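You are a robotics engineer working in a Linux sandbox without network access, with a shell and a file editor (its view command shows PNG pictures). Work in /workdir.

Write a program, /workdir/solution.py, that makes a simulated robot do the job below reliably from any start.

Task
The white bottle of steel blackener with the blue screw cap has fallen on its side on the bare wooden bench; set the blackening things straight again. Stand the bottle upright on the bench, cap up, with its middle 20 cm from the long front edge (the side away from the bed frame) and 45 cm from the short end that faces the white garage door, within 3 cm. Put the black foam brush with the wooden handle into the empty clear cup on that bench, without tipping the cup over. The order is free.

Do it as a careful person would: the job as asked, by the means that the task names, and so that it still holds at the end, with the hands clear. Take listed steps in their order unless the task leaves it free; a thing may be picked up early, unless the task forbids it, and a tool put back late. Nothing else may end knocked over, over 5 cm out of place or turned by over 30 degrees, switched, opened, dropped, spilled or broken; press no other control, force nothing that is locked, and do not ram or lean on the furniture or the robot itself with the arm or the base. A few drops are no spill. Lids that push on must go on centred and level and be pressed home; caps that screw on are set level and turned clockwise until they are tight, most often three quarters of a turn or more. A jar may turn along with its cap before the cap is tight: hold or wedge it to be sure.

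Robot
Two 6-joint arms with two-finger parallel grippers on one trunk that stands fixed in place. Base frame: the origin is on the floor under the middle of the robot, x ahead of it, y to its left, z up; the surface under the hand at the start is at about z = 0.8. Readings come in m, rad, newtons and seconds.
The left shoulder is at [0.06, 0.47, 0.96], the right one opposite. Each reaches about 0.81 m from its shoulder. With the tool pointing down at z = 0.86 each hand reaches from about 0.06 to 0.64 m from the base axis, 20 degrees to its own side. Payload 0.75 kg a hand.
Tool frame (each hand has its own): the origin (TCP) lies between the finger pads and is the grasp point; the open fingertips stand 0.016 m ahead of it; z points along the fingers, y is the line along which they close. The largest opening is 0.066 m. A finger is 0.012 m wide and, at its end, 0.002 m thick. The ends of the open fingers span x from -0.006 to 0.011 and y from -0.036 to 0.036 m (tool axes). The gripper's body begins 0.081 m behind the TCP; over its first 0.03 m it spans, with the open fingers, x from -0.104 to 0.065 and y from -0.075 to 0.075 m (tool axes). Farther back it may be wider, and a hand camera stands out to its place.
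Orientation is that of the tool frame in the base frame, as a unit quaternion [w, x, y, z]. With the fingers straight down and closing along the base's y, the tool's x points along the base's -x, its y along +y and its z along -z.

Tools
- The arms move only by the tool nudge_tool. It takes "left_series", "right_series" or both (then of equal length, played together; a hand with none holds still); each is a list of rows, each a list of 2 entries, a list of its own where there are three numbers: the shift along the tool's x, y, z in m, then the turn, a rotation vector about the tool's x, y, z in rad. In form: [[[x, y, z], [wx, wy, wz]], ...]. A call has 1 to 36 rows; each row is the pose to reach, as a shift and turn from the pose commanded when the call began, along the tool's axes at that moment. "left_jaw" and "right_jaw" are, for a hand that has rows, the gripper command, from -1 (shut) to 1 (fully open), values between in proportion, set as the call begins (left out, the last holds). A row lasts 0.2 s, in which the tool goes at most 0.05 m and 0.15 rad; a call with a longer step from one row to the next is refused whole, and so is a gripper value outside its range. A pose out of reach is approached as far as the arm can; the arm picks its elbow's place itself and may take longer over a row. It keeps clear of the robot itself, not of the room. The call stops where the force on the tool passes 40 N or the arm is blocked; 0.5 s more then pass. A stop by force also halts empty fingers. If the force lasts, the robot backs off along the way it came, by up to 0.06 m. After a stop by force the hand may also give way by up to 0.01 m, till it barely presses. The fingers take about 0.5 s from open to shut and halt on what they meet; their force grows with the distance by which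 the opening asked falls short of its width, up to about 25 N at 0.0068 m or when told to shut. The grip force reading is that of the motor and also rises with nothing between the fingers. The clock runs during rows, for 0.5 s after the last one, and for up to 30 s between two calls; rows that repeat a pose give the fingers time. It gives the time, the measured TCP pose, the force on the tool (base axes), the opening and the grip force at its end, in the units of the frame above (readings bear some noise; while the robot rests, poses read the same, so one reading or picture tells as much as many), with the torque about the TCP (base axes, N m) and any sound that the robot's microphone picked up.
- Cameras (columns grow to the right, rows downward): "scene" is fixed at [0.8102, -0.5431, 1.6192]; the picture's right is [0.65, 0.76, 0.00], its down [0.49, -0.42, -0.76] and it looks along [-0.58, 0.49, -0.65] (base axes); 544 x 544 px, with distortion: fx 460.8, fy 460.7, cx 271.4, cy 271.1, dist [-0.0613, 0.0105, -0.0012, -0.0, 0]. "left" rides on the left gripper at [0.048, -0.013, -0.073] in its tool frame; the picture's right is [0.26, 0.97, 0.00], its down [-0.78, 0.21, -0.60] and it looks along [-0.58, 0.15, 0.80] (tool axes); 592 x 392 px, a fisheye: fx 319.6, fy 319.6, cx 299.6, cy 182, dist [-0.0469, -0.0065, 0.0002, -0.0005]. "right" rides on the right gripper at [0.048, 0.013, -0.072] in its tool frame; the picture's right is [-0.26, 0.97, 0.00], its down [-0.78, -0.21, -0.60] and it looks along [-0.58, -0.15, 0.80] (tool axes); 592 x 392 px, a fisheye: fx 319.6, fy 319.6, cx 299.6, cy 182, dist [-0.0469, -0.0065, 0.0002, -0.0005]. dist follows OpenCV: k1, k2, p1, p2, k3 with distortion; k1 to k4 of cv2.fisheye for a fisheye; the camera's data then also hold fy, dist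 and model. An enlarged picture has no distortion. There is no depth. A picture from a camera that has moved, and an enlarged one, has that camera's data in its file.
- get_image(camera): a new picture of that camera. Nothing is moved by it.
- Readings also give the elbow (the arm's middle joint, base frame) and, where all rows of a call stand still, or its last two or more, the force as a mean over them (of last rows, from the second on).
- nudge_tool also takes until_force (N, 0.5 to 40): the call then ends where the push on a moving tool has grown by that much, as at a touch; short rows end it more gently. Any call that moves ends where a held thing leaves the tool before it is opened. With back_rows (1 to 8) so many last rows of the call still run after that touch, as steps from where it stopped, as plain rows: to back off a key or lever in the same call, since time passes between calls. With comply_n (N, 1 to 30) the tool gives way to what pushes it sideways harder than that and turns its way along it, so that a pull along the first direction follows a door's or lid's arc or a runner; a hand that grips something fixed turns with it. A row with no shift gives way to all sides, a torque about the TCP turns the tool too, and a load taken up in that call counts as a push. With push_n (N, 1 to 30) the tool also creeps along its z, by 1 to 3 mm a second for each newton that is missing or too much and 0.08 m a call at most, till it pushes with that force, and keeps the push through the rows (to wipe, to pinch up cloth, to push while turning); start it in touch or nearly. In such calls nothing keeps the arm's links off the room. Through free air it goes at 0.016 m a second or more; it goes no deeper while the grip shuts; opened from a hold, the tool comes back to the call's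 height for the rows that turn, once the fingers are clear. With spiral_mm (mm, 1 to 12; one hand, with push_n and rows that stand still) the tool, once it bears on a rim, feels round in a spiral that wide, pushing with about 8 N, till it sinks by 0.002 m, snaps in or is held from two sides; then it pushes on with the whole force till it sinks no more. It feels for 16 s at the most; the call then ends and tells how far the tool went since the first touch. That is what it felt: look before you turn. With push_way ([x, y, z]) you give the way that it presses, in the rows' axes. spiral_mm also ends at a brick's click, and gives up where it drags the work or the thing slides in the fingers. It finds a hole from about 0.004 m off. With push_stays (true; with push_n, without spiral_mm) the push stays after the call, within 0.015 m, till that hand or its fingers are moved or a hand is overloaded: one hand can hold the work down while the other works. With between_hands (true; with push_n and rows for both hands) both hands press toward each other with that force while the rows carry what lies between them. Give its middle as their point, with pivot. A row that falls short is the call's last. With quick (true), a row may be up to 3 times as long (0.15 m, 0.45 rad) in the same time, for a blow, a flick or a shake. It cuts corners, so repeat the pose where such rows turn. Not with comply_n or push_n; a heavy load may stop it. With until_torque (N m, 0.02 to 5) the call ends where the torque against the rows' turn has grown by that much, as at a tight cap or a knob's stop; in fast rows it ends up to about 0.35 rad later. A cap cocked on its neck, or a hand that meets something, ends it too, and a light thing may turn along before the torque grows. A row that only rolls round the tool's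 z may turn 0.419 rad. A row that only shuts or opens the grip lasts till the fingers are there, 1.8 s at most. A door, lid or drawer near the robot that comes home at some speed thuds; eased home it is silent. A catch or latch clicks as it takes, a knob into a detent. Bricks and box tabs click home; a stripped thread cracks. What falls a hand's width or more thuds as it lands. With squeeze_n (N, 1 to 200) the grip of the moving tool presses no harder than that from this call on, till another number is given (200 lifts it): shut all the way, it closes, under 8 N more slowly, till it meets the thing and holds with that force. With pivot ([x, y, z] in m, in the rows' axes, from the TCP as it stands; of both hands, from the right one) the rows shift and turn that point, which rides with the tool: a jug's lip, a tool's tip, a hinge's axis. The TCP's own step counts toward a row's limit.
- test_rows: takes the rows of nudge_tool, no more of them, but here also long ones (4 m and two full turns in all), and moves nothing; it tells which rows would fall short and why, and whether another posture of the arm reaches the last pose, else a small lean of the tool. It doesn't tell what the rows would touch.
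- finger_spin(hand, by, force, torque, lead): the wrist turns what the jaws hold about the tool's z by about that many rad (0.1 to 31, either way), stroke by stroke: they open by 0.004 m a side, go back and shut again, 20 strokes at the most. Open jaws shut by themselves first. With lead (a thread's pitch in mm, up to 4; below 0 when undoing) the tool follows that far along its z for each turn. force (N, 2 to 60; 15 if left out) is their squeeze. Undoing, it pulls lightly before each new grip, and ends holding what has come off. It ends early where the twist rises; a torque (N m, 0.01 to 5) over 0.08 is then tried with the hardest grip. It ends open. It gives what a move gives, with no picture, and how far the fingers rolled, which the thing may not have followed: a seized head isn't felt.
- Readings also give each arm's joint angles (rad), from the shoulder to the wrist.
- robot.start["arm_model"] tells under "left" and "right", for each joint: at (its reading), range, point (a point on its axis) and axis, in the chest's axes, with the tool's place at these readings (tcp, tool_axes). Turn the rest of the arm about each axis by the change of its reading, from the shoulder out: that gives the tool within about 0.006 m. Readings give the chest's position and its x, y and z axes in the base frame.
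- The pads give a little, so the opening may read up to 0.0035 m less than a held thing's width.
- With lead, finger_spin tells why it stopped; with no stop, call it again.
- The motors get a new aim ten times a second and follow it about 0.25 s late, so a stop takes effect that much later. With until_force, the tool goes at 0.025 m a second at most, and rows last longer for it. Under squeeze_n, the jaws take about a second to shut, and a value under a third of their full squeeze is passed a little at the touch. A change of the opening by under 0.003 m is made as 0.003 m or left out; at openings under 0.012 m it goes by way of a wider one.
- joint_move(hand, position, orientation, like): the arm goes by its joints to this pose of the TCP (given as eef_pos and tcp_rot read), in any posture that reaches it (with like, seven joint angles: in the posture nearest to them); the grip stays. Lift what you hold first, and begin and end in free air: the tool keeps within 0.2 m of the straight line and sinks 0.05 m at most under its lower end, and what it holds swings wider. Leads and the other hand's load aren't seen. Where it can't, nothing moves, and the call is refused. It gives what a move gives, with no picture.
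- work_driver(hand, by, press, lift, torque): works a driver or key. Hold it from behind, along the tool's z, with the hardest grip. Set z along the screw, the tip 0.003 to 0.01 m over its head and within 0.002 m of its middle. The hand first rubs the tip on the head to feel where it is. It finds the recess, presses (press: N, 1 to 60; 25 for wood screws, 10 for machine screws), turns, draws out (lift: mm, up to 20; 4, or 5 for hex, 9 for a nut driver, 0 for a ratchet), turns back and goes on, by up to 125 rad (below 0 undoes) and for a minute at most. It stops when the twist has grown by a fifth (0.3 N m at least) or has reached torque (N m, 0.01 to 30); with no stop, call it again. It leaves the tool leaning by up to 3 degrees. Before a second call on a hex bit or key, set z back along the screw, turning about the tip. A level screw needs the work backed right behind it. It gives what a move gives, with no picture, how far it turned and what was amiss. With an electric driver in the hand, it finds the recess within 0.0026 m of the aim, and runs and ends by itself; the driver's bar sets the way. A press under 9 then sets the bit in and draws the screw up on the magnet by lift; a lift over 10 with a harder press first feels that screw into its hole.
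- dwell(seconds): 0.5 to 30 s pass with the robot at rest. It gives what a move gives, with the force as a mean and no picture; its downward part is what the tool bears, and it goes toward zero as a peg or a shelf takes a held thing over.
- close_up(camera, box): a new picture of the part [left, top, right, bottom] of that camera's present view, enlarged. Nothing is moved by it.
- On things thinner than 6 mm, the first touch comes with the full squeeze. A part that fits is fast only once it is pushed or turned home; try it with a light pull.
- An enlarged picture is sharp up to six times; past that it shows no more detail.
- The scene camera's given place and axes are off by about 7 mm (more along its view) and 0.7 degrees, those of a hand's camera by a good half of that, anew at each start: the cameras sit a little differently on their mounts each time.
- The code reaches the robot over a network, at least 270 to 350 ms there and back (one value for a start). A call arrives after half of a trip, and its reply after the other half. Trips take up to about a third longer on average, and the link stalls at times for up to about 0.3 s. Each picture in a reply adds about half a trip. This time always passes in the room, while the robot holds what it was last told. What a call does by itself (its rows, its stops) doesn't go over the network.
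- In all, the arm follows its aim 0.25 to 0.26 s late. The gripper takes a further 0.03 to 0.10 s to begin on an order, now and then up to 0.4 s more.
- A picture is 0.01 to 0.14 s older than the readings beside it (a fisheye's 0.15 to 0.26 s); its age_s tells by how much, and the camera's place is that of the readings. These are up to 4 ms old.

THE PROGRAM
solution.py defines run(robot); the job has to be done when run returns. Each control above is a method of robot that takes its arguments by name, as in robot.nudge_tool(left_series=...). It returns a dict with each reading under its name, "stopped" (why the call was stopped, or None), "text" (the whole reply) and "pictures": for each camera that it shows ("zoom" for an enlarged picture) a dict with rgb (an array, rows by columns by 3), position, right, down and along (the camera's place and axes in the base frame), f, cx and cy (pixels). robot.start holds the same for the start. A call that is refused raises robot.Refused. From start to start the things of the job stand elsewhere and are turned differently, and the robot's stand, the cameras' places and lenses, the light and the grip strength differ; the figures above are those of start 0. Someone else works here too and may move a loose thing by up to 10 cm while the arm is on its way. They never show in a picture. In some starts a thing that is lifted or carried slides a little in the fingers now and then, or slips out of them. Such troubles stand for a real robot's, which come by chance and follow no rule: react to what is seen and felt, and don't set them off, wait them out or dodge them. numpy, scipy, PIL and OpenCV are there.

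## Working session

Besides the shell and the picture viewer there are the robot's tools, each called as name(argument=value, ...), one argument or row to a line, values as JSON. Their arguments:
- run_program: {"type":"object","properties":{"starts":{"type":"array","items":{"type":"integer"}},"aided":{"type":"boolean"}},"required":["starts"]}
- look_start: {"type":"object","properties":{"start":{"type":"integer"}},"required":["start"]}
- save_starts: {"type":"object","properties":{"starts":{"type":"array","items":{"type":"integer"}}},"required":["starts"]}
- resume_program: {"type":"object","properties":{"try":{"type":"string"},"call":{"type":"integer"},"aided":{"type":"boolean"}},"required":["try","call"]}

Start 0 reads:
t: 0.0
left_eef_pos: [0.3003, 0.4702, 1.1581]
left_tcp_rot: [-0.003, 0.001, 1.0, -0.001]
left_contact_force: [-0.5, -0.2, 1.4]
left_wrist_torque: [0.03, 0.02, 0.0]
left_finger_gap: 0.0661
left_gripper_force: 0.1
left_joint angles: [-0.002, -0.337, 0.0, 1.585, 0.002, 1.901, -0.003]
left_elbow: [0.0168, 0.4699, 1.263]
right_eef_pos: [0.3004, -0.4703, 1.158]
right_tcp_rot: [-0.003, 0.003, 1.0, 0.0]
right_contact_force: [0.3, -0.1, -0.9]
right_wrist_torque: [-0.01, -0.04, 0.01]
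right_finger_gap: 0.0661
right_gripper_force: 0.0
right_joint angles: [-0.002, -0.335, 0.0, 1.585, 0.0, 1.901, 0.002]
right_elbow: [0.0169, -0.4699, 1.2631]
chest position: [0.0001, -0.0001, 0.96]
chest axes: [[1.0, 0.0, 0.0], [0.0, 1.0, 0.0], [0.0, 0.0, 1.0]]
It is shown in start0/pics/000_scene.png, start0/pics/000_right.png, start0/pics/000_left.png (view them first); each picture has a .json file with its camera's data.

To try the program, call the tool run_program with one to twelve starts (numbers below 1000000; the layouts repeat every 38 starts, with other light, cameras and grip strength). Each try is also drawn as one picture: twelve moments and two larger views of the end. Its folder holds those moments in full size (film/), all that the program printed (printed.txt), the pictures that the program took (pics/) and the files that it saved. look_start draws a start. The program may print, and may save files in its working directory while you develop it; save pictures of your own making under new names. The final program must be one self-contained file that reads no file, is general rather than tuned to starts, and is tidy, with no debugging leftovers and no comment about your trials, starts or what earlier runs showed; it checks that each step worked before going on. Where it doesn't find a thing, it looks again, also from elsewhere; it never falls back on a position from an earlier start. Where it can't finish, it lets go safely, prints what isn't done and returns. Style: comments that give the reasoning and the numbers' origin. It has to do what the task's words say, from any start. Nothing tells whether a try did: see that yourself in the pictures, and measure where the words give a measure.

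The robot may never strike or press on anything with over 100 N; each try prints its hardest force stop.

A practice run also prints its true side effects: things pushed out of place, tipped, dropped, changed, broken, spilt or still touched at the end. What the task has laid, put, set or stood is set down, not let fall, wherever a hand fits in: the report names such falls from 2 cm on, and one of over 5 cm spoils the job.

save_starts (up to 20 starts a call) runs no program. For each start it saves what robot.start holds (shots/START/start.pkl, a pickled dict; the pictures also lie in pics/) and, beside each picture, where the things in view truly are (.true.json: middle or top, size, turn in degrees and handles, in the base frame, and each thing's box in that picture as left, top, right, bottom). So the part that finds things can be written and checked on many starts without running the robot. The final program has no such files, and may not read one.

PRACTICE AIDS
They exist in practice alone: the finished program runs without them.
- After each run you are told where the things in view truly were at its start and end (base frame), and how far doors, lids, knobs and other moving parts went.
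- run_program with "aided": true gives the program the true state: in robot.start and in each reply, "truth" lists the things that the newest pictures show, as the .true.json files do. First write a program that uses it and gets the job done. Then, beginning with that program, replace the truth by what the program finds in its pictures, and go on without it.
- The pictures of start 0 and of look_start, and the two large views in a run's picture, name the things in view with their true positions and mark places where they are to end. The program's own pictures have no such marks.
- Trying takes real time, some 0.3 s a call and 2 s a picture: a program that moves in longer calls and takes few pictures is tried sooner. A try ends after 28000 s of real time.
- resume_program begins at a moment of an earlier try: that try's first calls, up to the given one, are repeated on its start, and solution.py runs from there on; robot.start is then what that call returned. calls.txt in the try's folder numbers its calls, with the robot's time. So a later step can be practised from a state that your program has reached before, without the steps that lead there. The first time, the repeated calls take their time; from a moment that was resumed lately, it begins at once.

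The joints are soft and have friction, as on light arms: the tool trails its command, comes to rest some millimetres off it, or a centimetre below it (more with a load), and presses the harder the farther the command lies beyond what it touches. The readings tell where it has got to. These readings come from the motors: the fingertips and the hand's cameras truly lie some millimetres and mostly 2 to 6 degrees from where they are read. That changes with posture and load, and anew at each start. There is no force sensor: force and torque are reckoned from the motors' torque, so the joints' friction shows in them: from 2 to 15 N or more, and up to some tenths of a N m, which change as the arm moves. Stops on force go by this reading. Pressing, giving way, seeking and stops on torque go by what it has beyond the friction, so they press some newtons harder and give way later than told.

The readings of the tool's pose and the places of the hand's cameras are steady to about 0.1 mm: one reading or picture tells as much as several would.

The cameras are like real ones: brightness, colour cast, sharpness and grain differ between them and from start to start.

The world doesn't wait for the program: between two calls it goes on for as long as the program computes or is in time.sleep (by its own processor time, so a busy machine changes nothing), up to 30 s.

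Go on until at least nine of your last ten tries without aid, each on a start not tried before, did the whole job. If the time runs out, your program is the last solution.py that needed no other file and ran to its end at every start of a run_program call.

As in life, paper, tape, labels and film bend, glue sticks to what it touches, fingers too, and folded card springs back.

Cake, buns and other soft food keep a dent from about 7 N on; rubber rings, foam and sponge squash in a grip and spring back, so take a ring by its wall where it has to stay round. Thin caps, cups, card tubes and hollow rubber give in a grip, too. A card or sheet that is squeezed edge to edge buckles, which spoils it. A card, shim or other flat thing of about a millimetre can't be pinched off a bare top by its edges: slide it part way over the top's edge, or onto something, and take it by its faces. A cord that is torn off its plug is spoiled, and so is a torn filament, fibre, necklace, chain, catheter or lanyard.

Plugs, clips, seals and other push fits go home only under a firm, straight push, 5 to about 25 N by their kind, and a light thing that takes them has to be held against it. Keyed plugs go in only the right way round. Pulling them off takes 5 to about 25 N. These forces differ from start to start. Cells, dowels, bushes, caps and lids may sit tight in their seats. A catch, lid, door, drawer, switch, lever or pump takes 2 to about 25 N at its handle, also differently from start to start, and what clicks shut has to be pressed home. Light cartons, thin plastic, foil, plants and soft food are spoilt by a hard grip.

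```bash
cd /workdir; ls -laR . | head -50; cat start0/pics/*.json; nproc; free -g; python3 -c "import cv2, scipy, numpy; print(cv2.__version__, scipy.__version__, numpy.__version__)"; python3 --version; pip list 2>/dev/null
```

```text
.:
total 16
drwxr-xr-x  4 agent agent 4096 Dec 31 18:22 .
drwxr-xr-x 22 root  root  4096 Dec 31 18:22 ..
drwxr-xr-x  2 agent agent 4096 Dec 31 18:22 pics
drwxr-xr-x  3 agent agent 4096 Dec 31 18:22 start0

./pics:
total 8
drwxr-xr-x 2 agent agent 4096 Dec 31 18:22 .
drwxr-xr-x 4 agent agent 4096 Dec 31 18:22 ..

./start0:
total 12
drwxr-xr-x 3 agent agent 4096 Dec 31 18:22 .
drwxr-xr-x 4 agent agent 4096 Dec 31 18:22 ..
drwxr-xr-x 2 agent agent 4096 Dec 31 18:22 pics

./start0/pics:
total 996
drwxr-xr-x 2 agent agent   4096 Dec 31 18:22 .
drwxr-xr-x 3 agent agent   4096 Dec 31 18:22 ..
-rw-r--r-- 1 agent agent    275 Jan  1  1970 000_left.json
-rw-r--r-- 1 agent agent 275268 Jan  1  1970 000_left.png
-rw-r--r-- 1 agent agent    279 Jan  1  1970 000_right.json
-rw-r--r-- 1 agent agent 321673 Jan  1  1970 000_right.png
-rw-r--r-- 1 agent agent    271 Jan  1  1970 000_scene.json
-rw-r--r-- 1 agent agent 395981 Jan  1  1970 000_scene.png
{"position": [0.2529, 0.4581, 1.2315], "right": [-0.2549, 0.967, 0.0006], "down": [0.7798, 0.2051, 0.5915], "along": [0.5719, 0.1513, -0.8063], "f": 319.6, "cx": 299.6, "cy": 182.0, "fy": 319.6, "dist": [-0.0469, -0.0065, 0.0002, -0.0005], "model": "fisheye", "age_s": 0.183}{"position": [0.2532, -0.4567, 1.2309], "right": [0.2602, 0.9655, -0.0012], "down": [0.7797, -0.2093, 0.5901], "along": [0.5696, -0.1545, -0.8073], "f": 319.6, "cx": 299.6, "cy": 182.0, "fy": 319.6, "dist": [-0.0469, -0.0065, 0.0002, -0.0005], "model": "fisheye", "age_s": 0.186}{"position": [0.8102, -0.5431, 1.6192], "right": [0.6498, 0.7601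, 0.0], "down": [0.4949, -0.423, -0.759], "along": [-0.577, 0.4932, -0.651], "f": 460.8, "cx": 271.4, "cy": 271.1, "fy": 460.7, "dist": [-0.0613, 0.0105, -0.0012, -0.0, 0], "model": "radial", "age_s": 0.105}2
               total        used        free      shared  buff/cache   available
Mem:               3           0           3           0           0           3
Swap:              0           0           0
4.12.0 1.16.1 2.3.5
Python 3.13.15
```

View /workdir/start0/pics/000_scene.png

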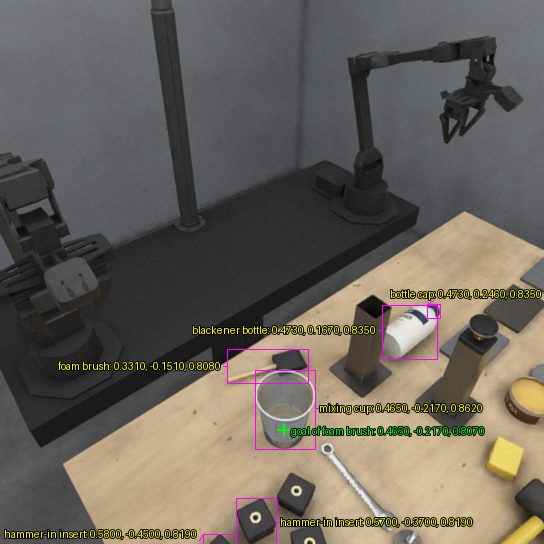

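View /workdir/start0/pics/000_left.png

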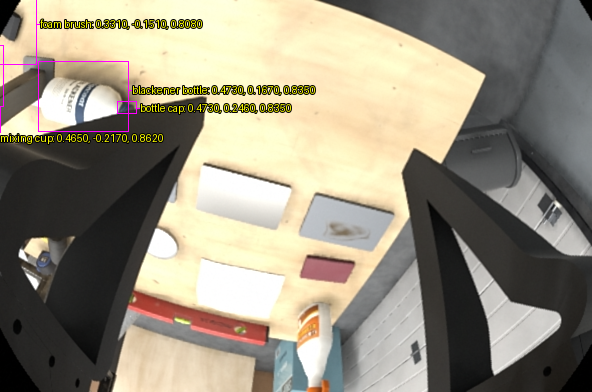

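View /workdir/start0/pics/000_right.png

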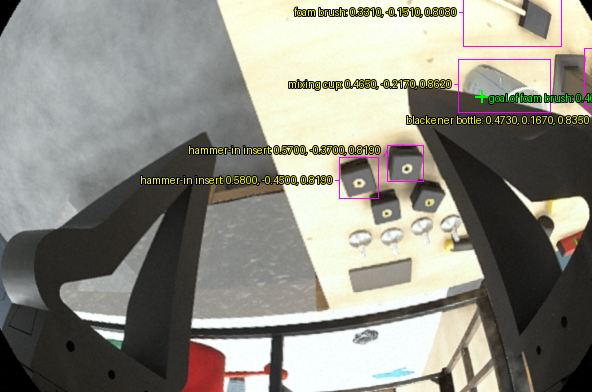

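save_starts(
  starts=[0,1,2,3,4,5,6,7,8,9,10,11,12,13,14,15,16,17,18,19],
)

```text
shots/0: start.pkl, pics/000_scene.true.json, pics/000_right.true.json, pics/000_left.true.json
shots/1: start.pkl, pics/000_scene.true.json, pics/000_right.true.json, pics/000_left.true.json
shots/2: start.pkl, pics/000_scene.true.json, pics/000_right.true.json, pics/000_left.true.json
shots/3: start.pkl, pics/000_scene.true.json, pics/000_right.true.json, pics/000_left.true.json
shots/4: start.pkl, pics/000_scene.true.json, pics/000_right.true.json, pics/000_left.true.json
shots/5: start.pkl, pics/000_scene.true.json, pics/000_right.true.json, pics/000_left.true.json
shots/6: start.pkl, pics/000_scene.true.json, pics/000_right.true.json, pics/000_left.true.json
shots/7: start.pkl, pics/000_scene.true.json, pics/000_right.true.json, pics/000_left.true.json
shots/8: start.pkl, pics/000_scene.true.json, pics/000_right.true.json, pics/000_left.true.json
shots/9: start.pkl, pics/000_scene.true.json, pics/000_right.true.json, pics/000_left.true.json
shots/10: start.pkl, pics/000_scene.true.json, pics/000_right.true.json, pics/000_left.true.json
shots/11: start.pkl, pics/000_scene.true.json, pics/000_right.true.json, pics/000_left.true.json
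shots/12: start.pkl, pics/000_scene.true.json, pics/000_right.true.json, pics/000_left.true.json
shots/13: start.pkl, pics/000_scene.true.json, pics/000_right.true.json, pics/000_left.true.json
shots/14: start.pkl, pics/000_scene.true.json, pics/000_right.true.json, pics/000_left.true.json
shots/15: start.pkl, pics/000_scene.true.json, pics/000_right.true.json, pics/000_left.true.json
shots/16: start.pkl, pics/000_scene.true.json, pics/000_right.true.json, pics/000_left.true.json
shots/17: start.pkl, pics/000_scene.true.json, pics/000_right.true.json, pics/000_left.true.json
shots/18: start.pkl, pics/000_scene.true.json, pics/000_right.true.json, pics/000_left.true.json
shots/19: start.pkl, pics/000_scene.true.json, pics/000_right.true.json, pics/000_left.true.json
```

look_start(
  start=1,
)

```text
t: 0.0
left_eef_pos: [0.291, 0.2033, 1.1977]
left_tcp_rot: [-0.002, 0.0, 1.0, 0.004]
left_contact_force: [-0.9, 0.5, -1.0]
left_wrist_torque: [0.02, -0.01, -0.01]
left_finger_gap: 0.066
left_gripper_force: 0.0
left_joint angles: [0.859, 0.11, 0.0, 0.953, 0.0, 2.087, 0.857]
left_elbow: [0.12, 0.4, 1.2521]
right_eef_pos: [0.3005, -0.4706, 1.1579]
right_tcp_rot: [-0.004, 0.0, 1.0, -0.001]
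right_contact_force: [-0.4, 1.0, 0.0]
right_wrist_torque: [0.02, 0.05, 0.0]
right_finger_gap: 0.066
right_gripper_force: 0.0
right_joint angles: [0.0, -0.335, 0.0, 1.585, -0.002, 1.901, -0.003]
right_elbow: [0.0182, -0.4701, 1.2631]
chest position: [0.0001, -0.0, 0.9599]
chest axes: [[1.0, 0.0, 0.0], [0.0, 1.0, 0.0], [0.0, 0.0, 1.0]]
pictures: runs/002_start1/pics/000_scene.png, runs/002_start1/pics/000_right.png, runs/002_start1/pics/000_left.png
```

```bash
cd /workdir; ls . shots/0 shots/0/pics runs/*; cat shots/0/pics/*.true.json; python3 -c "
import pickle
d=pickle.load(open('shots/0/start.pkl','rb'))
for k,v in d.items():
    if k=='pictures':
        for c,p in v.items(): print(c,{a:(b if a!='rgb' else b.shape) for a,b in p.items()})
    else: print(k,':',v)
"
```

```text
.:
pics
runs
shots
start0

runs/002_start1:
pics

shots/0:
pics
start.pkl

shots/0/pics:
000_left.json
000_left.png
000_left.true.json
000_right.json
000_right.png
000_right.true.json
000_scene.json
000_scene.png
000_scene.true.json
{"time_s": 0.0, "things": [{"name": "blackener bottle", "centre": [0.473, 0.167, 0.835], "size": [0.072, 0.072, 0.168], "yaw": 1.0, "tilt": 90, "foot_top_z": [0.792, 0.879], "box": [38, 61, 128, 131]}, {"name": "bare bench top", "top": [0.655, 0.085, 0.8], "size": [1.29, 0.76], "yaw": -90.0}, {"name": "foam brush", "centre": [0.331, -0.151, 0.808], "size": [0.175, 0.05, 0.016], "yaw": 70.0, "tilt": 0, "foot_top_z": [0.8, 0.816], "box": [-21, -17, 36, 64]}, {"name": "mixing cup", "centre": [0.465, -0.217, 0.862], "size": [0.101, 0.098, 0.124], "yaw": 89.0, "tilt": 0, "foot_top_z": [0.8, 0.924], "box": [-31, 45, 3, 106]}, {"name": "bottle cap", "centre": [0.473, 0.246, 0.835], "size": [0.033, 0.033, 0.016], "yaw": 1.0, "tilt": 90, "foot_top_z": [0.815, 0.855], "box":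 [117, 101, 136, 113]}, {"name": "hammer-in insert", "centre": [0.58, -0.45, 0.819], "size": [0.051, 0.051, 0.039], "yaw": -83.0, "tilt": 0, "foot_top_z": [0.8, 0.839]}, {"name": "hammer-in insert", "centre": [0.57, -0.37, 0.819], "size": [0.051, 0.051, 0.039], "yaw": -102.0, "tilt": 0, "foot_top_z": [0.8, 0.839]}]}{"time_s": 0.0, "things": [{"name": "blackener bottle", "centre": [0.473, 0.167, 0.835], "size": [0.072, 0.072, 0.168], "yaw": 1.0, "tilt": 90, "foot_top_z": [0.792, 0.879], "box": [584, 48, 630, 106]}, {"name": "bare bench top", "top": [0.655, 0.085, 0.8], "size": [1.29, 0.76], "yaw": -90.0}, {"name": "foam brush", "centre": [0.331, -0.151, 0.808], "size": [0.175, 0.05, 0.016], "yaw": 70.0, "tilt": 0, "foot_top_z": [0.8, 0.816], "box": [463, -23, 561, 46]}, {"name": "mixing cup", "centre": [0.465, -0.217, 0.862], "size": [0.101, 0.098, 0.124], "yaw": 89.0, "tilt": 0, "foot_top_z": [0.8, 0.924], "box": [458, 59, 550, 112]}, {"name": "bottle cap", "centre": [0.473, 0.246, 0.835], "size": [0.033, 0.033, 0.016], "yaw": 1.0, "tilt": 90, "foot_top_z": [0.815, 0.855]}, {"name": "hammer-in insert", "centre": [0.58, -0.45, 0.819], "size": [0.051, 0.051, 0.039], "yaw": -83.0, "tilt": 0, "foot_top_z": [0.8, 0.839], "box": [339, 157, 378, 198]}, {"name": "hammer-in insert", "centre": [0.57, -0.37, 0.819], "size": [0.051, 0.051, 0.039], "yaw": -102.0, "tilt": 0, "foot_top_z": [0.8, 0.839], "box": [387, 145, 423, 181]}]}{"time_s": 0.0, "things": [{"name": "blackener bottle", "centre": [0.473, 0.167, 0.835], "size": [0.072, 0.072, 0.168], "yaw": 1.0, "tilt": 90, "foot_top_z": [0.792, 0.879], "box": [382, 305, 437, 359]}, {"name": "bare bench top", "top": [0.655, 0.085, 0.8], "size": [1.29, 0.76], "yaw": -90.0}, {"name": "foam brush", "centre": [0.331, -0.151, 0.808], "size":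 [0.175, 0.05, 0.016], "yaw": 70.0, "tilt": 0, "foot_top_z": [0.8, 0.816], "box": [227, 349, 308, 383]}, {"name": "mixing cup", "centre": [0.465, -0.217, 0.862], "size": [0.101, 0.098, 0.124], "yaw": 89.0, "tilt": 0, "foot_top_z": [0.8, 0.924], "box": [255, 370, 315, 449]}, {"name": "bottle cap", "centre": [0.473, 0.246, 0.835], "size": [0.033, 0.033, 0.016], "yaw": 1.0, "tilt": 90, "foot_top_z": [0.815, 0.855], "box": [427, 304, 440, 318]}, {"name": "hammer-in insert", "centre": [0.58, -0.45, 0.819], "size": [0.051, 0.051, 0.039], "yaw": -83.0, "tilt": 0, "foot_top_z": [0.8, 0.839], "box": [203, 534, 236, 550]}, {"name": "hammer-in insert", "centre": [0.57, -0.37, 0.819], "size": [0.051, 0.051, 0.039], "yaw": -102.0, "tilt": 0, "foot_top_z": [0.8, 0.839], "box": [236, 498, 276, 545]}]}stopped : None
text : t: 0.0
left_eef_pos: [0.3003, 0.4702, 1.1581]
left_tcp_rot: [-0.003, 0.001, 1.0, -0.001]
left_contact_force: [-0.5, -0.2, 1.4]
left_wrist_torque: [0.03, 0.02, 0.0]
left_finger_gap: 0.0661
left_gripper_force: 0.1
left_joint angles: [-0.002, -0.337, 0.0, 1.585, 0.002, 1.901, -0.003]
left_elbow: [0.0168, 0.4699, 1.263]
right_eef_pos: [0.3004, -0.4703, 1.158]
right_tcp_rot: [-0.003, 0.003, 1.0, 0.0]
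right_contact_force: [0.3, -0.1, -0.9]
right_wrist_torque: [-0.01, -0.04, 0.01]
right_finger_gap: 0.0661
right_gripper_force: 0.0
right_joint angles: [-0.002, -0.335, 0.0, 1.585, 0.0, 1.901, 0.002]
right_elbow: [0.0169, -0.4699, 1.2631]
chest position: [0.0001, -0.0001, 0.96]
chest axes: [[1.0, 0.0, 0.0], [0.0, 1.0, 0.0], [0.0, 0.0, 1.0]]
t : 0.0
left_eef_pos : [0.3003, 0.4702, 1.1581]
left_tcp_rot : [-0.003, 0.001, 1.0, -0.001]
left_contact_force : [-0.5, -0.2, 1.4]
left_wrist_torque : [0.03, 0.02, 0.0]
left_finger_gap : 0.0661
left_gripper_force : 0.1
left_joint angles : [-0.002, -0.337, 0.0, 1.585, 0.002, 1.901, -0.003]
left_elbow : [0.0168, 0.4699, 1.263]
right_eef_pos : [0.3004, -0.4703, 1.158]
right_tcp_rot : [-0.003, 0.003, 1.0, 0.0]
right_contact_force : [0.3, -0.1, -0.9]
right_wrist_torque : [-0.01, -0.04, 0.01]
right_finger_gap : 0.0661
right_gripper_force : 0.0
right_joint angles : [-0.002, -0.335, 0.0, 1.585, 0.0, 1.901, 0.002]
right_elbow : [0.0169, -0.4699, 1.2631]
chest position : [0.0001, -0.0001, 0.96]
chest axes : [[1.0, 0.0, 0.0], [0.0, 1.0, 0.0], [0.0, 0.0, 1.0]]
scene {'position': array([ 0.8102, -0.5431,  1.6192]), 'right': array([0.6498, 0.7601, 0.    ]), 'down': array([ 0.4949, -0.423 , -0.759 ]), 'along': array([-0.577 ,  0.4932, -0.651 ]), 'f': 460.8, 'cx': 271.4, 'cy': 271.1, 'fy': 460.7, 'dist': array([-0.0613,  0.0105, -0.0012, -0.    ,  0.    ]), 'model': 'radial', 'age_s': 0.105, 'rgb': (544, 544, 3)}
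right {'position': array([ 0.2532, -0.4567,  1.2309]), 'right': array([ 0.2602,  0.9655, -0.0012]), 'down': array([ 0.7797, -0.2093,  0.5901]), 'along': array([ 0.5696, -0.1545, -0.8073]), 'f': 319.6, 'cx': 299.6, 'cy': 182.0, 'fy': 319.6, 'dist': array([-0.0469, -0.0065,  0.0002, -0.0005]), 'model': 'fisheye', 'age_s': 0.186, 'rgb': (392, 592, 3)}
left {'position': array([0.2529, 0.4581, 1.2315]), 'right': array([-2.549e-01,  9.670e-01,  6.000e-04]), 'down': array([0.7798, 0.2051, 0.5915]), 'along': array([ 0.5719,  0.1513, -0.8063]), 'f': 319.6, 'cx': 299.6, 'cy': 182.0, 'fy': 319.6, 'dist': array([-0.0469, -0.0065,  0.0002, -0.0005]), 'model': 'fisheye', 'age_s': 0.183, 'rgb': (392, 592, 3)}
arm_model : {'left': {'at': [-0.00192, -0.33632, 0.0, 1.58441, 0.00122, 1.90031, -0.00314], 'range': [[-3.05433, 3.05433], [-1.81514, 1.22173], [0.0, 0.0], [0.03491, 3.10669], [-3.05433, 3.05433], [-1.8326, 2.19911], [-3.05433, 3.05433]], 'point': [[0.06, 0.47, -0.048], [0.06, 0.47, 0.0], [0.06, 0.47, 0.0], [0.0172, 0.4699, 0.3028], [0.2069, 0.4703, 0.3663], [0.3017, 0.4705, 0.398], [0.301, 0.4703, 0.2932]], 'axis': [[0.0, 0.0, -1.0], [-0.0019, 1.0, 0.0], [0.0, 0.0, 0.0], [-0.0019, 1.0, 0.0], [-0.9484, -0.0018, -0.3171], [-0.0015, 1.0, -0.0011], [0.0068, 0.0012, 1.0]], 'slides': [False, False, False, False, False, False, False], 'tcp': [0.3005, 0.4702, 0.1982], 'tool_axes': [[-1.0, 0.0009, 0.006], [0.0009, 1.0, -0.0012], [-0.006, -0.0012, -1.0]]}, 'right': {'at': [-0.00157, -0.33545, 0.0, 1.58476, 0.0007, 1.90084, 0.00227], 'range': [[-3.05433, 3.05433], [-1.81514, 1.22173], [0.0, 0.0], [0.03491, 3.10669], [-3.05433, 3.05433], [-1.8326, 2.19911], [-3.05433, 3.05433]], 'point': [[0.06, -0.47, -0.0481], [0.06, -0.47, 0.0], [0.06, -0.47, 0.0], [0.0174, -0.4699, 0.3029], [0.2072, -0.4702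, 0.3661], [0.3021, -0.4704, 0.3977], [0.3012, -0.4703, 0.293]], 'axis': [[0.0, 0.0, 1.0], [0.0015, 1.0, 0.0], [0.0, 0.0, 0.0], [0.0015, 1.0, 0.0], [0.9487, -0.0014, 0.3161], [0.0013, 1.0, 0.0006], [-0.0084, 0.0007, -1.0]], 'slides': [False, False, False, False, False, False, False], 'tcp': [0.3005, -0.4702, 0.198], 'tool_axes': [[-1.0, 0.0044, 0.0076], [0.0044, 1.0, 0.0006], [-0.0076, 0.0007, -1.0]]}}
```

View /workdir/runs/002_start1/pics/000_scene.png

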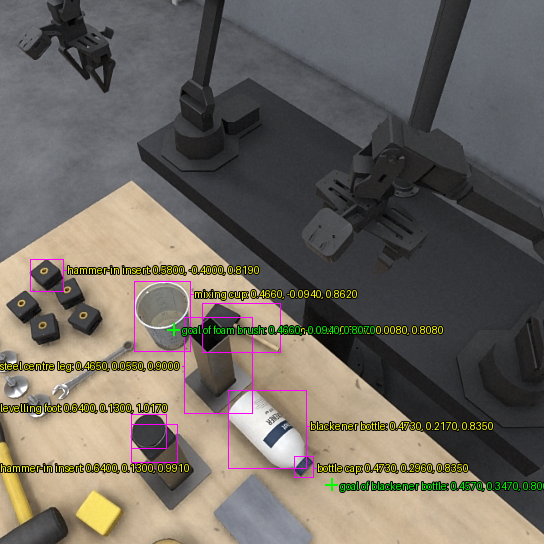

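save_starts(
  starts=[20,21,22,23,24,25,26,27,28,29,30,31,32,33,34,35,36,37],
)

```text
shots/20: start.pkl, pics/000_scene.true.json, pics/000_right.true.json, pics/000_left.true.json
shots/21: start.pkl, pics/000_scene.true.json, pics/000_right.true.json, pics/000_left.true.json
shots/22: start.pkl, pics/000_scene.true.json, pics/000_right.true.json, pics/000_left.true.json
shots/23: start.pkl, pics/000_scene.true.json, pics/000_right.true.json, pics/000_left.true.json
shots/24: start.pkl, pics/000_scene.true.json, pics/000_right.true.json, pics/000_left.true.json
shots/25: start.pkl, pics/000_scene.true.json, pics/000_right.true.json, pics/000_left.true.json
shots/26: start.pkl, pics/000_scene.true.json, pics/000_right.true.json, pics/000_left.true.json
shots/27: start.pkl, pics/000_scene.true.json, pics/000_right.true.json, pics/000_left.true.json
shots/28: start.pkl, pics/000_scene.true.json, pics/000_right.true.json, pics/000_left.true.json
shots/29: start.pkl, pics/000_scene.true.json, pics/000_right.true.json, pics/000_left.true.json
shots/30: start.pkl, pics/000_scene.true.json, pics/000_right.true.json, pics/000_left.true.json
shots/31: start.pkl, pics/000_scene.true.json, pics/000_right.true.json, pics/000_left.true.json
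shots/32: start.pkl, pics/000_scene.true.json, pics/000_right.true.json, pics/000_left.true.json
shots/33: start.pkl, pics/000_scene.true.json, pics/000_right.true.json, pics/000_left.true.json
shots/34: start.pkl, pics/000_scene.true.json, pics/000_right.true.json, pics/000_left.true.json
shots/35: start.pkl, pics/000_scene.true.json, pics/000_right.true.json, pics/000_left.true.json
shots/36: start.pkl, pics/000_scene.true.json, pics/000_right.true.json, pics/000_left.true.json
shots/37: start.pkl, pics/000_scene.true.json, pics/000_right.true.json, pics/000_left.true.json
```

```bash
cd /workdir; mkdir -p dev; cat > dev/tab.py <<'E'
import json,pickle,numpy as np,glob
for s in range(38):
    d=pickle.load(open(f'shots/{s}/start.pkl','rb'))
    T={}
    for c in ['scene','left','right']:
        for t in json.load(open(f'shots/{s}/pics/000_{c}.true.json'))['things']:
            T.setdefault(t['name'],t)
    b=T['bare bench top'];bo=T['blackener bottle'];br=T['foam brush'];cu=T['mixing cup'];ca=T['bottle cap']
    print(s,'bench',b['top'],b['size'],b['yaw'],'bot',bo['centre'],bo['yaw'],'cap',ca['centre'][:2],'br',br['centre'],br['yaw'],'cup',cu['centre'][:2])
    print('     cam',d['pictures']['scene']['position'],d['pictures']['scene']['f'],d['pictures']['scene']['rgb'].shape,d['pictures']['left']['f'],'L',d['left_eef_pos'],'R',d['right_eef_pos'],[ (k,T[k].get('centre'),T[k]['size']) for k in T if k not in('bare bench top','blackener bottle','foam brush','mixing cup','bottle cap','hammer-in insert')])
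E
python3 dev/tab.py
cat > dev/mont.py <<'E'
import sys,cv2,numpy as np
def mont(files,out,cols,scale=1.0,labels=None):
    ims=[cv2.imread(f) if isinstance(f,str) else f for f in files]
    ims=[cv2.resize(i,None,fx=scale,fy=scale,interpolation=cv2.INTER_AREA if scale<1 else cv2.INTER_CUBIC) for i in ims]
    h=max(i.shape[0] for i in ims);w=max(i.shape[1] for i in ims)
    rows=(len(ims)+cols-1)//cols
    M=np.zeros((rows*h,cols*w,3),np.uint8)
    for k,i in enumerate(ims):
        r,c=divmod(k,cols);M[r*h:r*h+i.shape[0],c*w:c*w+i.shape[1]]=i
        if labels: cv2.putText(M,str(labels[k]),(c*w+5,r*h+20),0,0.6,(0,255,255),2)
    cv2.imwrite(out,M)
E
python3 -c "
import sys;sys.path.insert(0,'dev')
from mont import mont
for k in range(0,38,12):
    S=list(range(k,min(38,k+12)))
    mont([f'shots/{s}/pics/000_scene.png' for s in S],f'dev/m_scene{k}.png',4,0.9,S)
"
```

```text
0 bench [0.655, 0.085, 0.8] [1.29, 0.76] -90.0 bot [0.473, 0.167, 0.835] 1.0 cap [0.473, 0.246] br [0.331, -0.151, 0.808] 70.0 cup [0.465, -0.217]
     cam [ 0.8102 -0.5431  1.6192] 460.8 (544, 544, 3) 319.6 L [0.3003, 0.4702, 1.1581] R [0.3004, -0.4703, 1.158] []Traceback (most recent call last):
  File "/workdir/dev/tab.py", line 8, in <module>
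    b=T['bare bench top'];bo=T['blackener bottle'];br=T['foam brush'];cu=T['mixing cup'];ca=T['bottle cap']
      ~^^^^^^^^^^^^^^^^^^
KeyError: 'bare bench top'
```

View /workdir/dev/m_scene0.png

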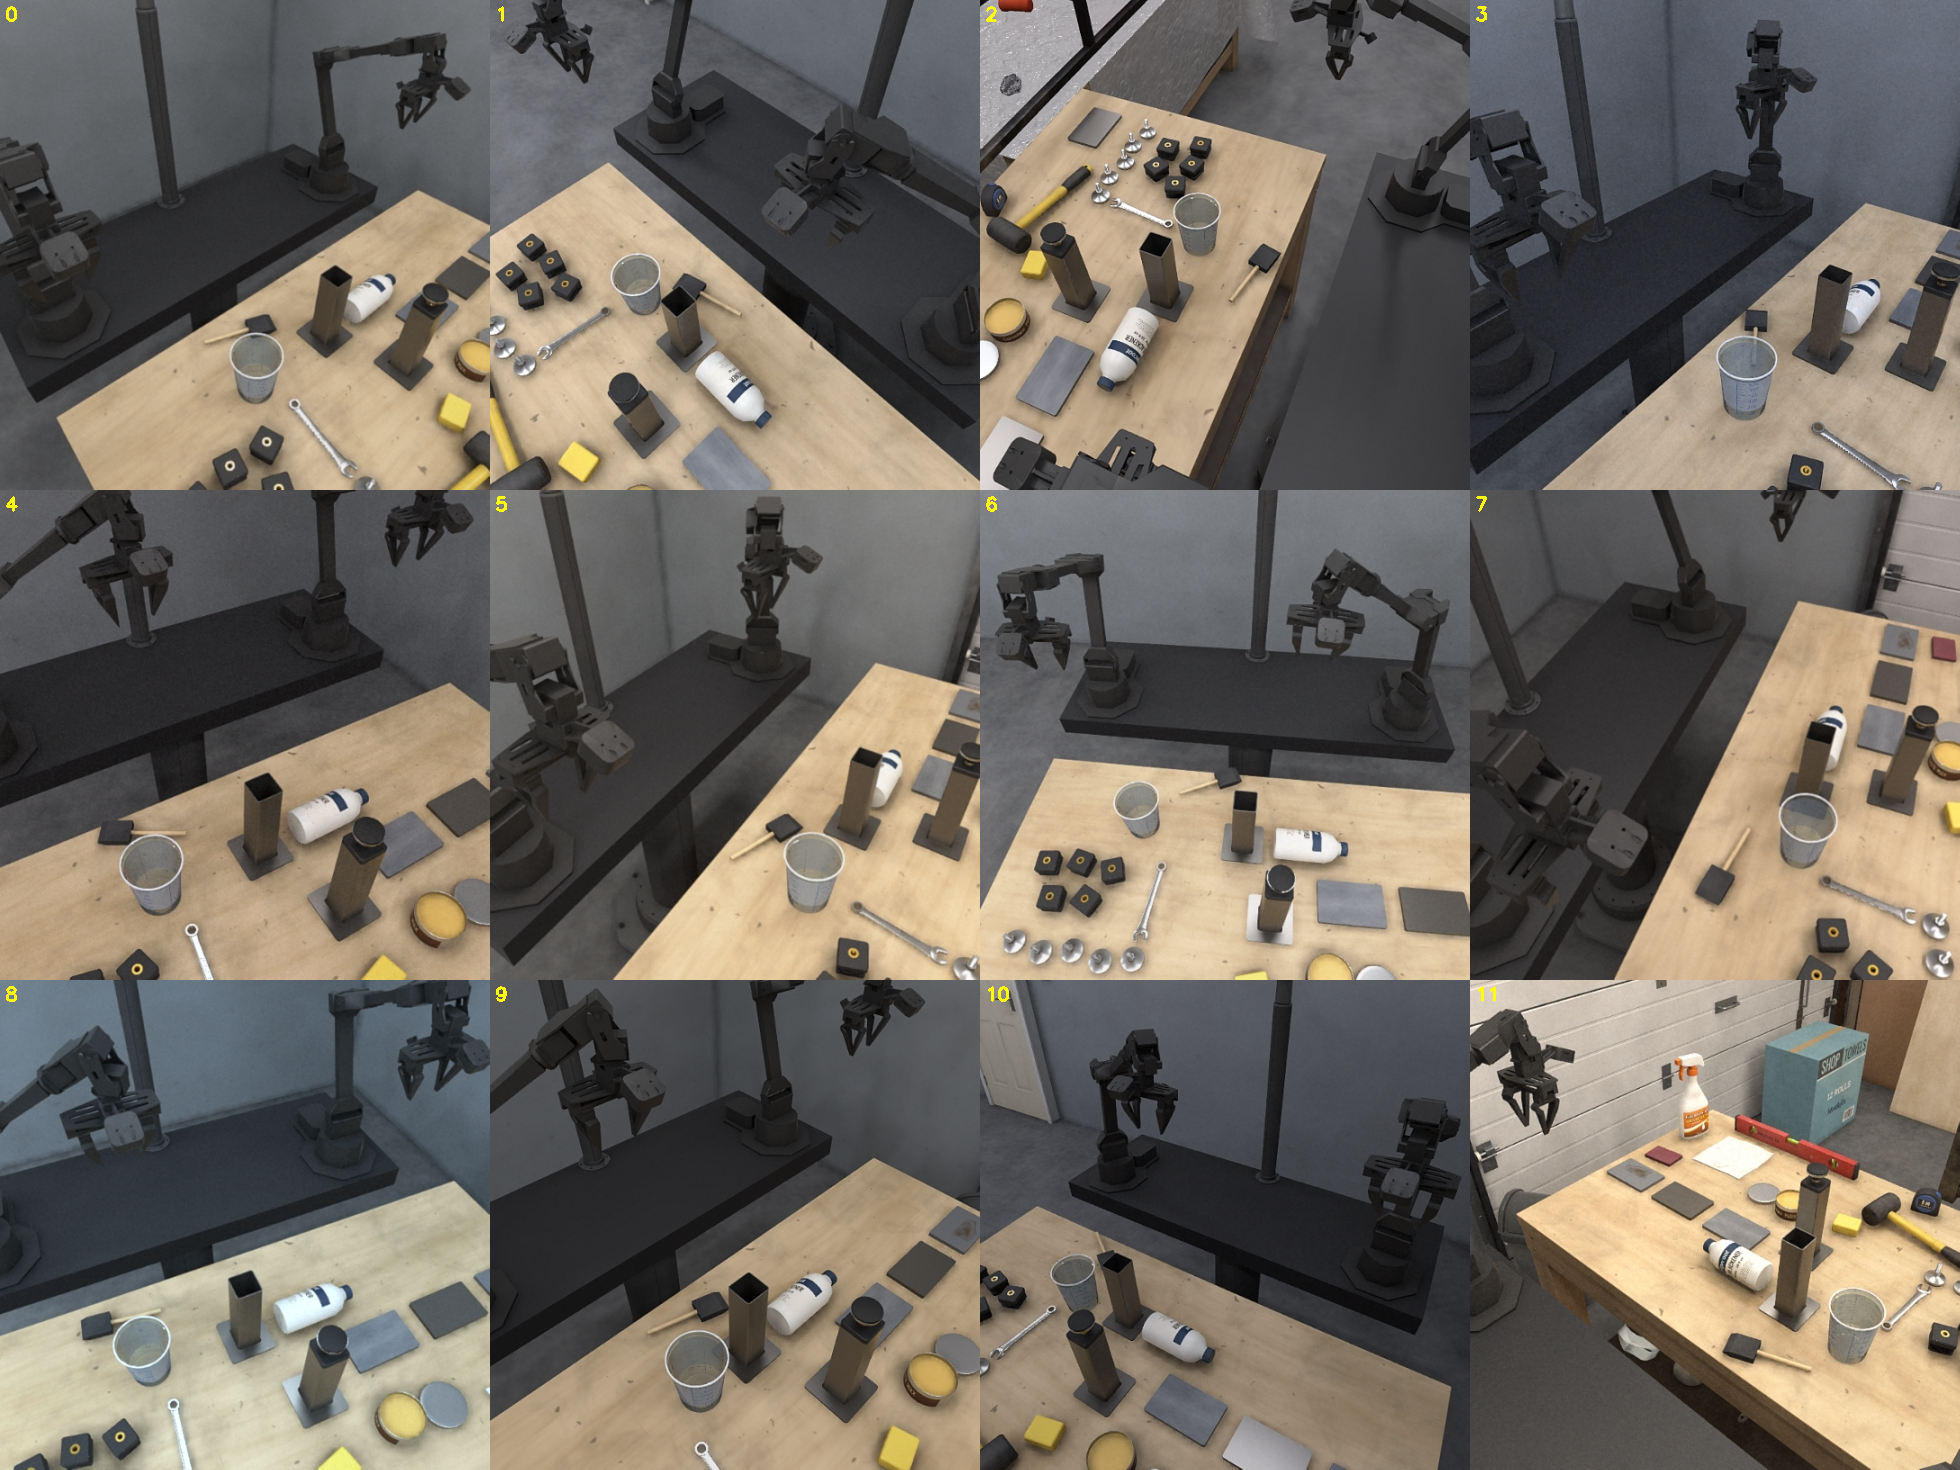

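```bash
cd /workdir; cat > dev/tab.py <<'E'
import json,pickle,numpy as np,glob
for s in range(38):
    d=pickle.load(open(f'shots/{s}/start.pkl','rb'))
    T={}
    for c in ['scene','left','right']:
        for t in json.load(open(f'shots/{s}/pics/000_{c}.true.json'))['things']:
            T.setdefault(t['name'],t)
    g=lambda n,k:T.get(n,{}).get(k)
    print(s,'bench',g('bare bench top','top'),g('bare bench top','yaw'),'bot',g('blackener bottle','centre'),g('blackener bottle','yaw'),'br',g('foam brush','centre'),g('foam brush','yaw'),'cup',g('mixing cup','centre')[:2],'leg',g('steel centre leg','centre'), 'L',d['left_eef_pos'][:2],'R',d['right_eef_pos'][:2])
names=set()
for s in range(38):
    for c in ['scene','left','right']:
        for t in json.load(open(f'shots/{s}/pics/000_{c}.true.json'))['things']:
            names.add((t['name'],tuple(t['size'])))
for n in sorted(names):print(n)
E
python3 dev/tab.py
```

```text
0 bench [0.655, 0.085, 0.8] -90.0 bot [0.473, 0.167, 0.835] 1.0 br [0.331, -0.151, 0.808] 70.0 cup [0.465, -0.217] leg None L [0.3003, 0.4702] R [0.3004, -0.4703]
1 bench None None bot [0.473, 0.217, 0.835] 1.0 br [0.353, 0.008, 0.808] -75.0 cup [0.466, -0.094] leg [0.465, 0.055, 0.9] L [0.291, 0.2033] R [0.3005, -0.4706]
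2 bench None None bot [0.523, 0.167, 0.835] 1.0 br [0.356, -0.124, 0.808] -102.0 cup [0.506, -0.162] leg None L [0.3004, 0.4703] R [0.3006, -0.4701]
3 bench [0.705, 0.085, 0.8] -90.0 bot [0.523, 0.167, 0.835] 1.0 br [0.377, -0.05, 0.808] 121.0 cup [0.462, -0.214] leg None L [0.2513, 0.1461] R [0.3003, -0.4697]
4 bench [0.755, 0.035, 0.8] -90.0 bot [0.573, 0.117, 0.835] 1.0 br [0.417, -0.235, 0.808] -119.0 cup [0.56, -0.256] leg None L [0.301, 0.4699] R [0.2559, -0.1366]
5 bench [0.755, 0.085, 0.8] -90.0 bot [0.573, 0.167, 0.835] 1.0 br [0.42, -0.132, 0.808] 68.0 cup [0.559, -0.206] leg None L [0.2583, 0.1324] R [0.301, -0.4706]
6 bench [0.705, 0.085, 0.8] -90.0 bot [0.523, 0.167, 0.835] 1.0 br [0.349, -0.101, 0.808] 117.0 cup [0.492, -0.252] leg [0.515, 0.005, 0.9] L [0.2588, 0.1317] R [0.3007, -0.4697]
7 bench [0.705, 0.085, 0.8] -90.0 bot [0.523, 0.167, 0.835] 1.0 br [0.412, -0.211, 0.808] -98.0 cup [0.535, -0.135] leg None L [0.3006, 0.4695] R [0.3005, -0.4705]
8 bench [0.655, 0.085, 0.8] -90.0 bot [0.473, 0.167, 0.835] 1.0 br [0.325, -0.231, 0.808] -96.0 cup [0.458, -0.201] leg [0.465, 0.005, 0.9] L [0.3008, 0.4696] R [0.2589, -0.1315]
9 bench None None bot [0.523, 0.067, 0.835] 1.0 br [0.372, -0.129, 0.808] 75.0 cup [0.519, -0.216] leg [0.515, -0.095, 0.9] L [0.3008, 0.4698] R [0.2545, -0.1399]
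10 bench [0.705, 0.035, 0.8] -90.0 bot [0.523, 0.117, 0.835] 1.0 br [0.36, -0.272, 0.808] 56.0 cup [0.535, -0.185] leg [0.515, -0.045, 0.9] L [0.3008, 0.4695] R [0.2515, -0.1449]
11 bench None None bot [0.523, 0.117, 0.835] 1.0 br [0.376, -0.089, 0.808] 110.0 cup [0.498, -0.198] leg None L [0.3006, 0.4702] R [0.3006, -0.4694]
12 bench [0.705, 0.035, 0.8] -90.0 bot [0.523, 0.116, 0.835] 1.0 br [0.352, -0.16, 0.808] -85.0 cup [0.507, -0.207] leg [0.515, -0.045, 0.9] L [0.3007, 0.4696] R [0.3025, -0.1847]
13 bench [0.705, 0.085, 0.8] -90.0 bot [0.523, 0.167, 0.835] 1.0 br [0.358, -0.013, 0.808] -119.0 cup [0.506, -0.219] leg None L [0.3003, 0.4699] R [0.3008, -0.4695]
14 bench [0.655, 0.135, 0.8] -90.0 bot [0.473, 0.217, 0.835] 1.0 br [0.35, -0.001, 0.808] 102.0 cup [0.46, -0.137] leg [0.465, 0.055, 0.9] L [0.2941, 0.1979] R [0.3002, -0.4698]
15 bench [0.755, 0.085, 0.8] -90.0 bot [0.573, 0.167, 0.835] 1.0 br [0.416, -0.175, 0.808] 68.0 cup [0.561, -0.134] leg None L [0.2559, 0.1368] R [0.3, -0.47]
16 bench None None bot [0.523, 0.167, 0.835] 1.0 br [0.369, 0.02, 0.808] -128.0 cup [0.506, -0.253] leg None L [0.3003, 0.4698] R [0.3007, -0.4696]
17 bench None None bot [0.523, 0.116, 0.835] 1.0 br [0.455, -0.297, 0.808] 172.0 cup [0.535, -0.185] leg [0.515, -0.045, 0.9] L [0.3009, 0.4703] R [0.3019, -0.1864]
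18 bench [0.755, 0.085, 0.8] -90.0 bot [0.573, 0.167, 0.835] 1.0 br [0.542, -0.106, 0.808] 178.0 cup [0.556, -0.226] leg None L [0.3003, 0.4703] R [0.3, -0.4697]
19 bench [0.755, 0.135, 0.8] -90.0 bot [0.573, 0.217, 0.835] 1.0 br [0.406, -0.089, 0.808] 85.0 cup [0.559, -0.18] leg None L [0.3003, 0.4703] R [0.3005, -0.4706]
20 bench None None bot [0.573, 0.117, 0.835] 1.0 br [0.401, -0.18, 0.808] -118.0 cup [0.557, -0.266] leg None L [0.3001, 0.4706] R [0.3005, -0.4698]
21 bench [0.705, 0.085, 0.8] -90.0 bot [0.523, 0.167, 0.835] 1.0 br [0.347, -0.127, 0.808] -72.0 cup [0.511, -0.141] leg None L [0.2998, 0.4698] R [0.3006, -0.4703]
22 bench None None bot [0.523, 0.167, 0.835] 1.0 br [0.355, -0.015, 0.808] -86.0 cup [0.501, -0.145] leg [0.515, 0.005, 0.9] L [0.2505, 0.147] R [0.3006, -0.47]
23 bench [0.655, 0.135, 0.8] -90.0 bot [0.473, 0.217, 0.835] 1.0 br [0.294, -0.103, 0.808] -108.0 cup [0.593, -0.023] leg [0.465, 0.055, 0.9] L [0.2922, 0.2013] R [0.3009, -0.4698]
24 bench [0.705, 0.135, 0.8] -90.0 bot [0.523, 0.217, 0.835] 1.0 br [0.336, -0.127, 0.808] 91.0 cup [0.512, -0.127] leg [0.515, 0.055, 0.9] L [0.2617, 0.1251] R [0.3002, -0.47]
25 bench None None bot [0.523, 0.217, 0.835] 1.0 br [0.408, -0.124, 0.808] 93.0 cup [0.514, -0.15] leg [0.515, 0.055, 0.9] L [0.2595, 0.1304] R [0.3005, -0.4703]
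26 bench None None bot [0.423, 0.167, 0.835] 1.0 br [0.266, -0.159, 0.808] -102.0 cup [0.552, -0.074] leg [0.415, 0.005, 0.9] L [0.2585, 0.1325] R [0.301, -0.47]
27 bench [0.705, 0.035, 0.8] -90.0 bot [0.523, 0.117, 0.835] 1.0 br [0.375, -0.087, 0.808] -119.0 cup [0.51, -0.236] leg None L [0.3003, 0.4704] R [0.3003, -0.4694]
28 bench [0.705, 0.085, 0.8] -90.0 bot [0.523, 0.167, 0.835] 1.0 br [0.396, -0.067, 0.808] 88.0 cup [0.511, -0.194] leg None L [0.3004, 0.4705] R [0.3006, -0.4698]
29 bench [0.755, 0.085, 0.8] -90.0 bot [0.573, 0.167, 0.835] 1.0 br [0.399, -0.051, 0.808] -95.0 cup [0.585, -0.135] leg None L [0.2546, 0.1392] R [0.3008, -0.4704]
30 bench [0.705, 0.135, 0.8] -90.0 bot [0.523, 0.217, 0.835] 1.0 br [0.355, -0.118, 0.808] 77.0 cup [0.504, -0.133] leg [0.515, 0.055, 0.9] L [0.299, 0.191] R [0.3008, -0.4697]
31 bench [0.705, 0.035, 0.8] -90.0 bot [0.523, 0.117, 0.835] 1.0 br [0.385, -0.23, 0.808] -114.0 cup [0.637, -0.142] leg None L [0.2999, 0.4699] R [0.3003, -0.4702]
32 bench None None bot [0.523, 0.116, 0.835] 1.0 br [0.372, -0.23, 0.808] 53.0 cup [0.637, -0.098] leg [0.515, -0.045, 0.9] L [0.3012, 0.4695] R [0.2617, -0.1251]
33 bench None None bot [0.473, 0.167, 0.835] 1.0 br [0.325, -0.129, 0.808] 117.0 cup [0.462, -0.238] leg None L [0.3004, 0.4699] R [0.3006, -0.47]
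34 bench [0.705, 0.085, 0.8] -90.0 bot [0.523, 0.167, 0.835] 1.0 br [0.353, -0.141, 0.808] 120.0 cup [0.501, -0.195] leg None L [0.3005, 0.4706] R [0.3001, -0.4695]
35 bench None None bot [0.423, 0.167, 0.835] 1.0 br [0.308, -0.152, 0.808] -106.0 cup [0.537, -0.041] leg [0.415, 0.005, 0.9] L [0.2585, 0.1318] R [0.3008, -0.4702]
36 bench [0.755, 0.135, 0.8] -90.0 bot [0.573, 0.217, 0.835] 1.0 br [0.424, 0.072, 0.808] -116.0 cup [0.501, -0.112] leg [0.565, 0.055, 0.9] L [0.3026, 0.1852] R [0.3003, -0.4707]
37 bench [0.755, 0.085, 0.8] -90.0 bot [0.573, 0.167, 0.835] 1.0 br [0.38, -0.161, 0.808] 95.0 cup [0.569, -0.179] leg None L [0.3004, 0.4706] R [0.3007, -0.47]
('bare bench top', (1.29, 0.76))
('blackener bottle', (0.072, 0.072, 0.168))
('bottle cap', (0.033, 0.033, 0.016))
('foam brush', (0.175, 0.05, 0.016))
('hammer-in insert', (0.051, 0.051, 0.039))
('levelling foot', (0.049, 0.049, 0.053))
('mixing cup', (0.101, 0.098, 0.124))
('steel centre leg', (0.1, 0.1, 0.2))
```

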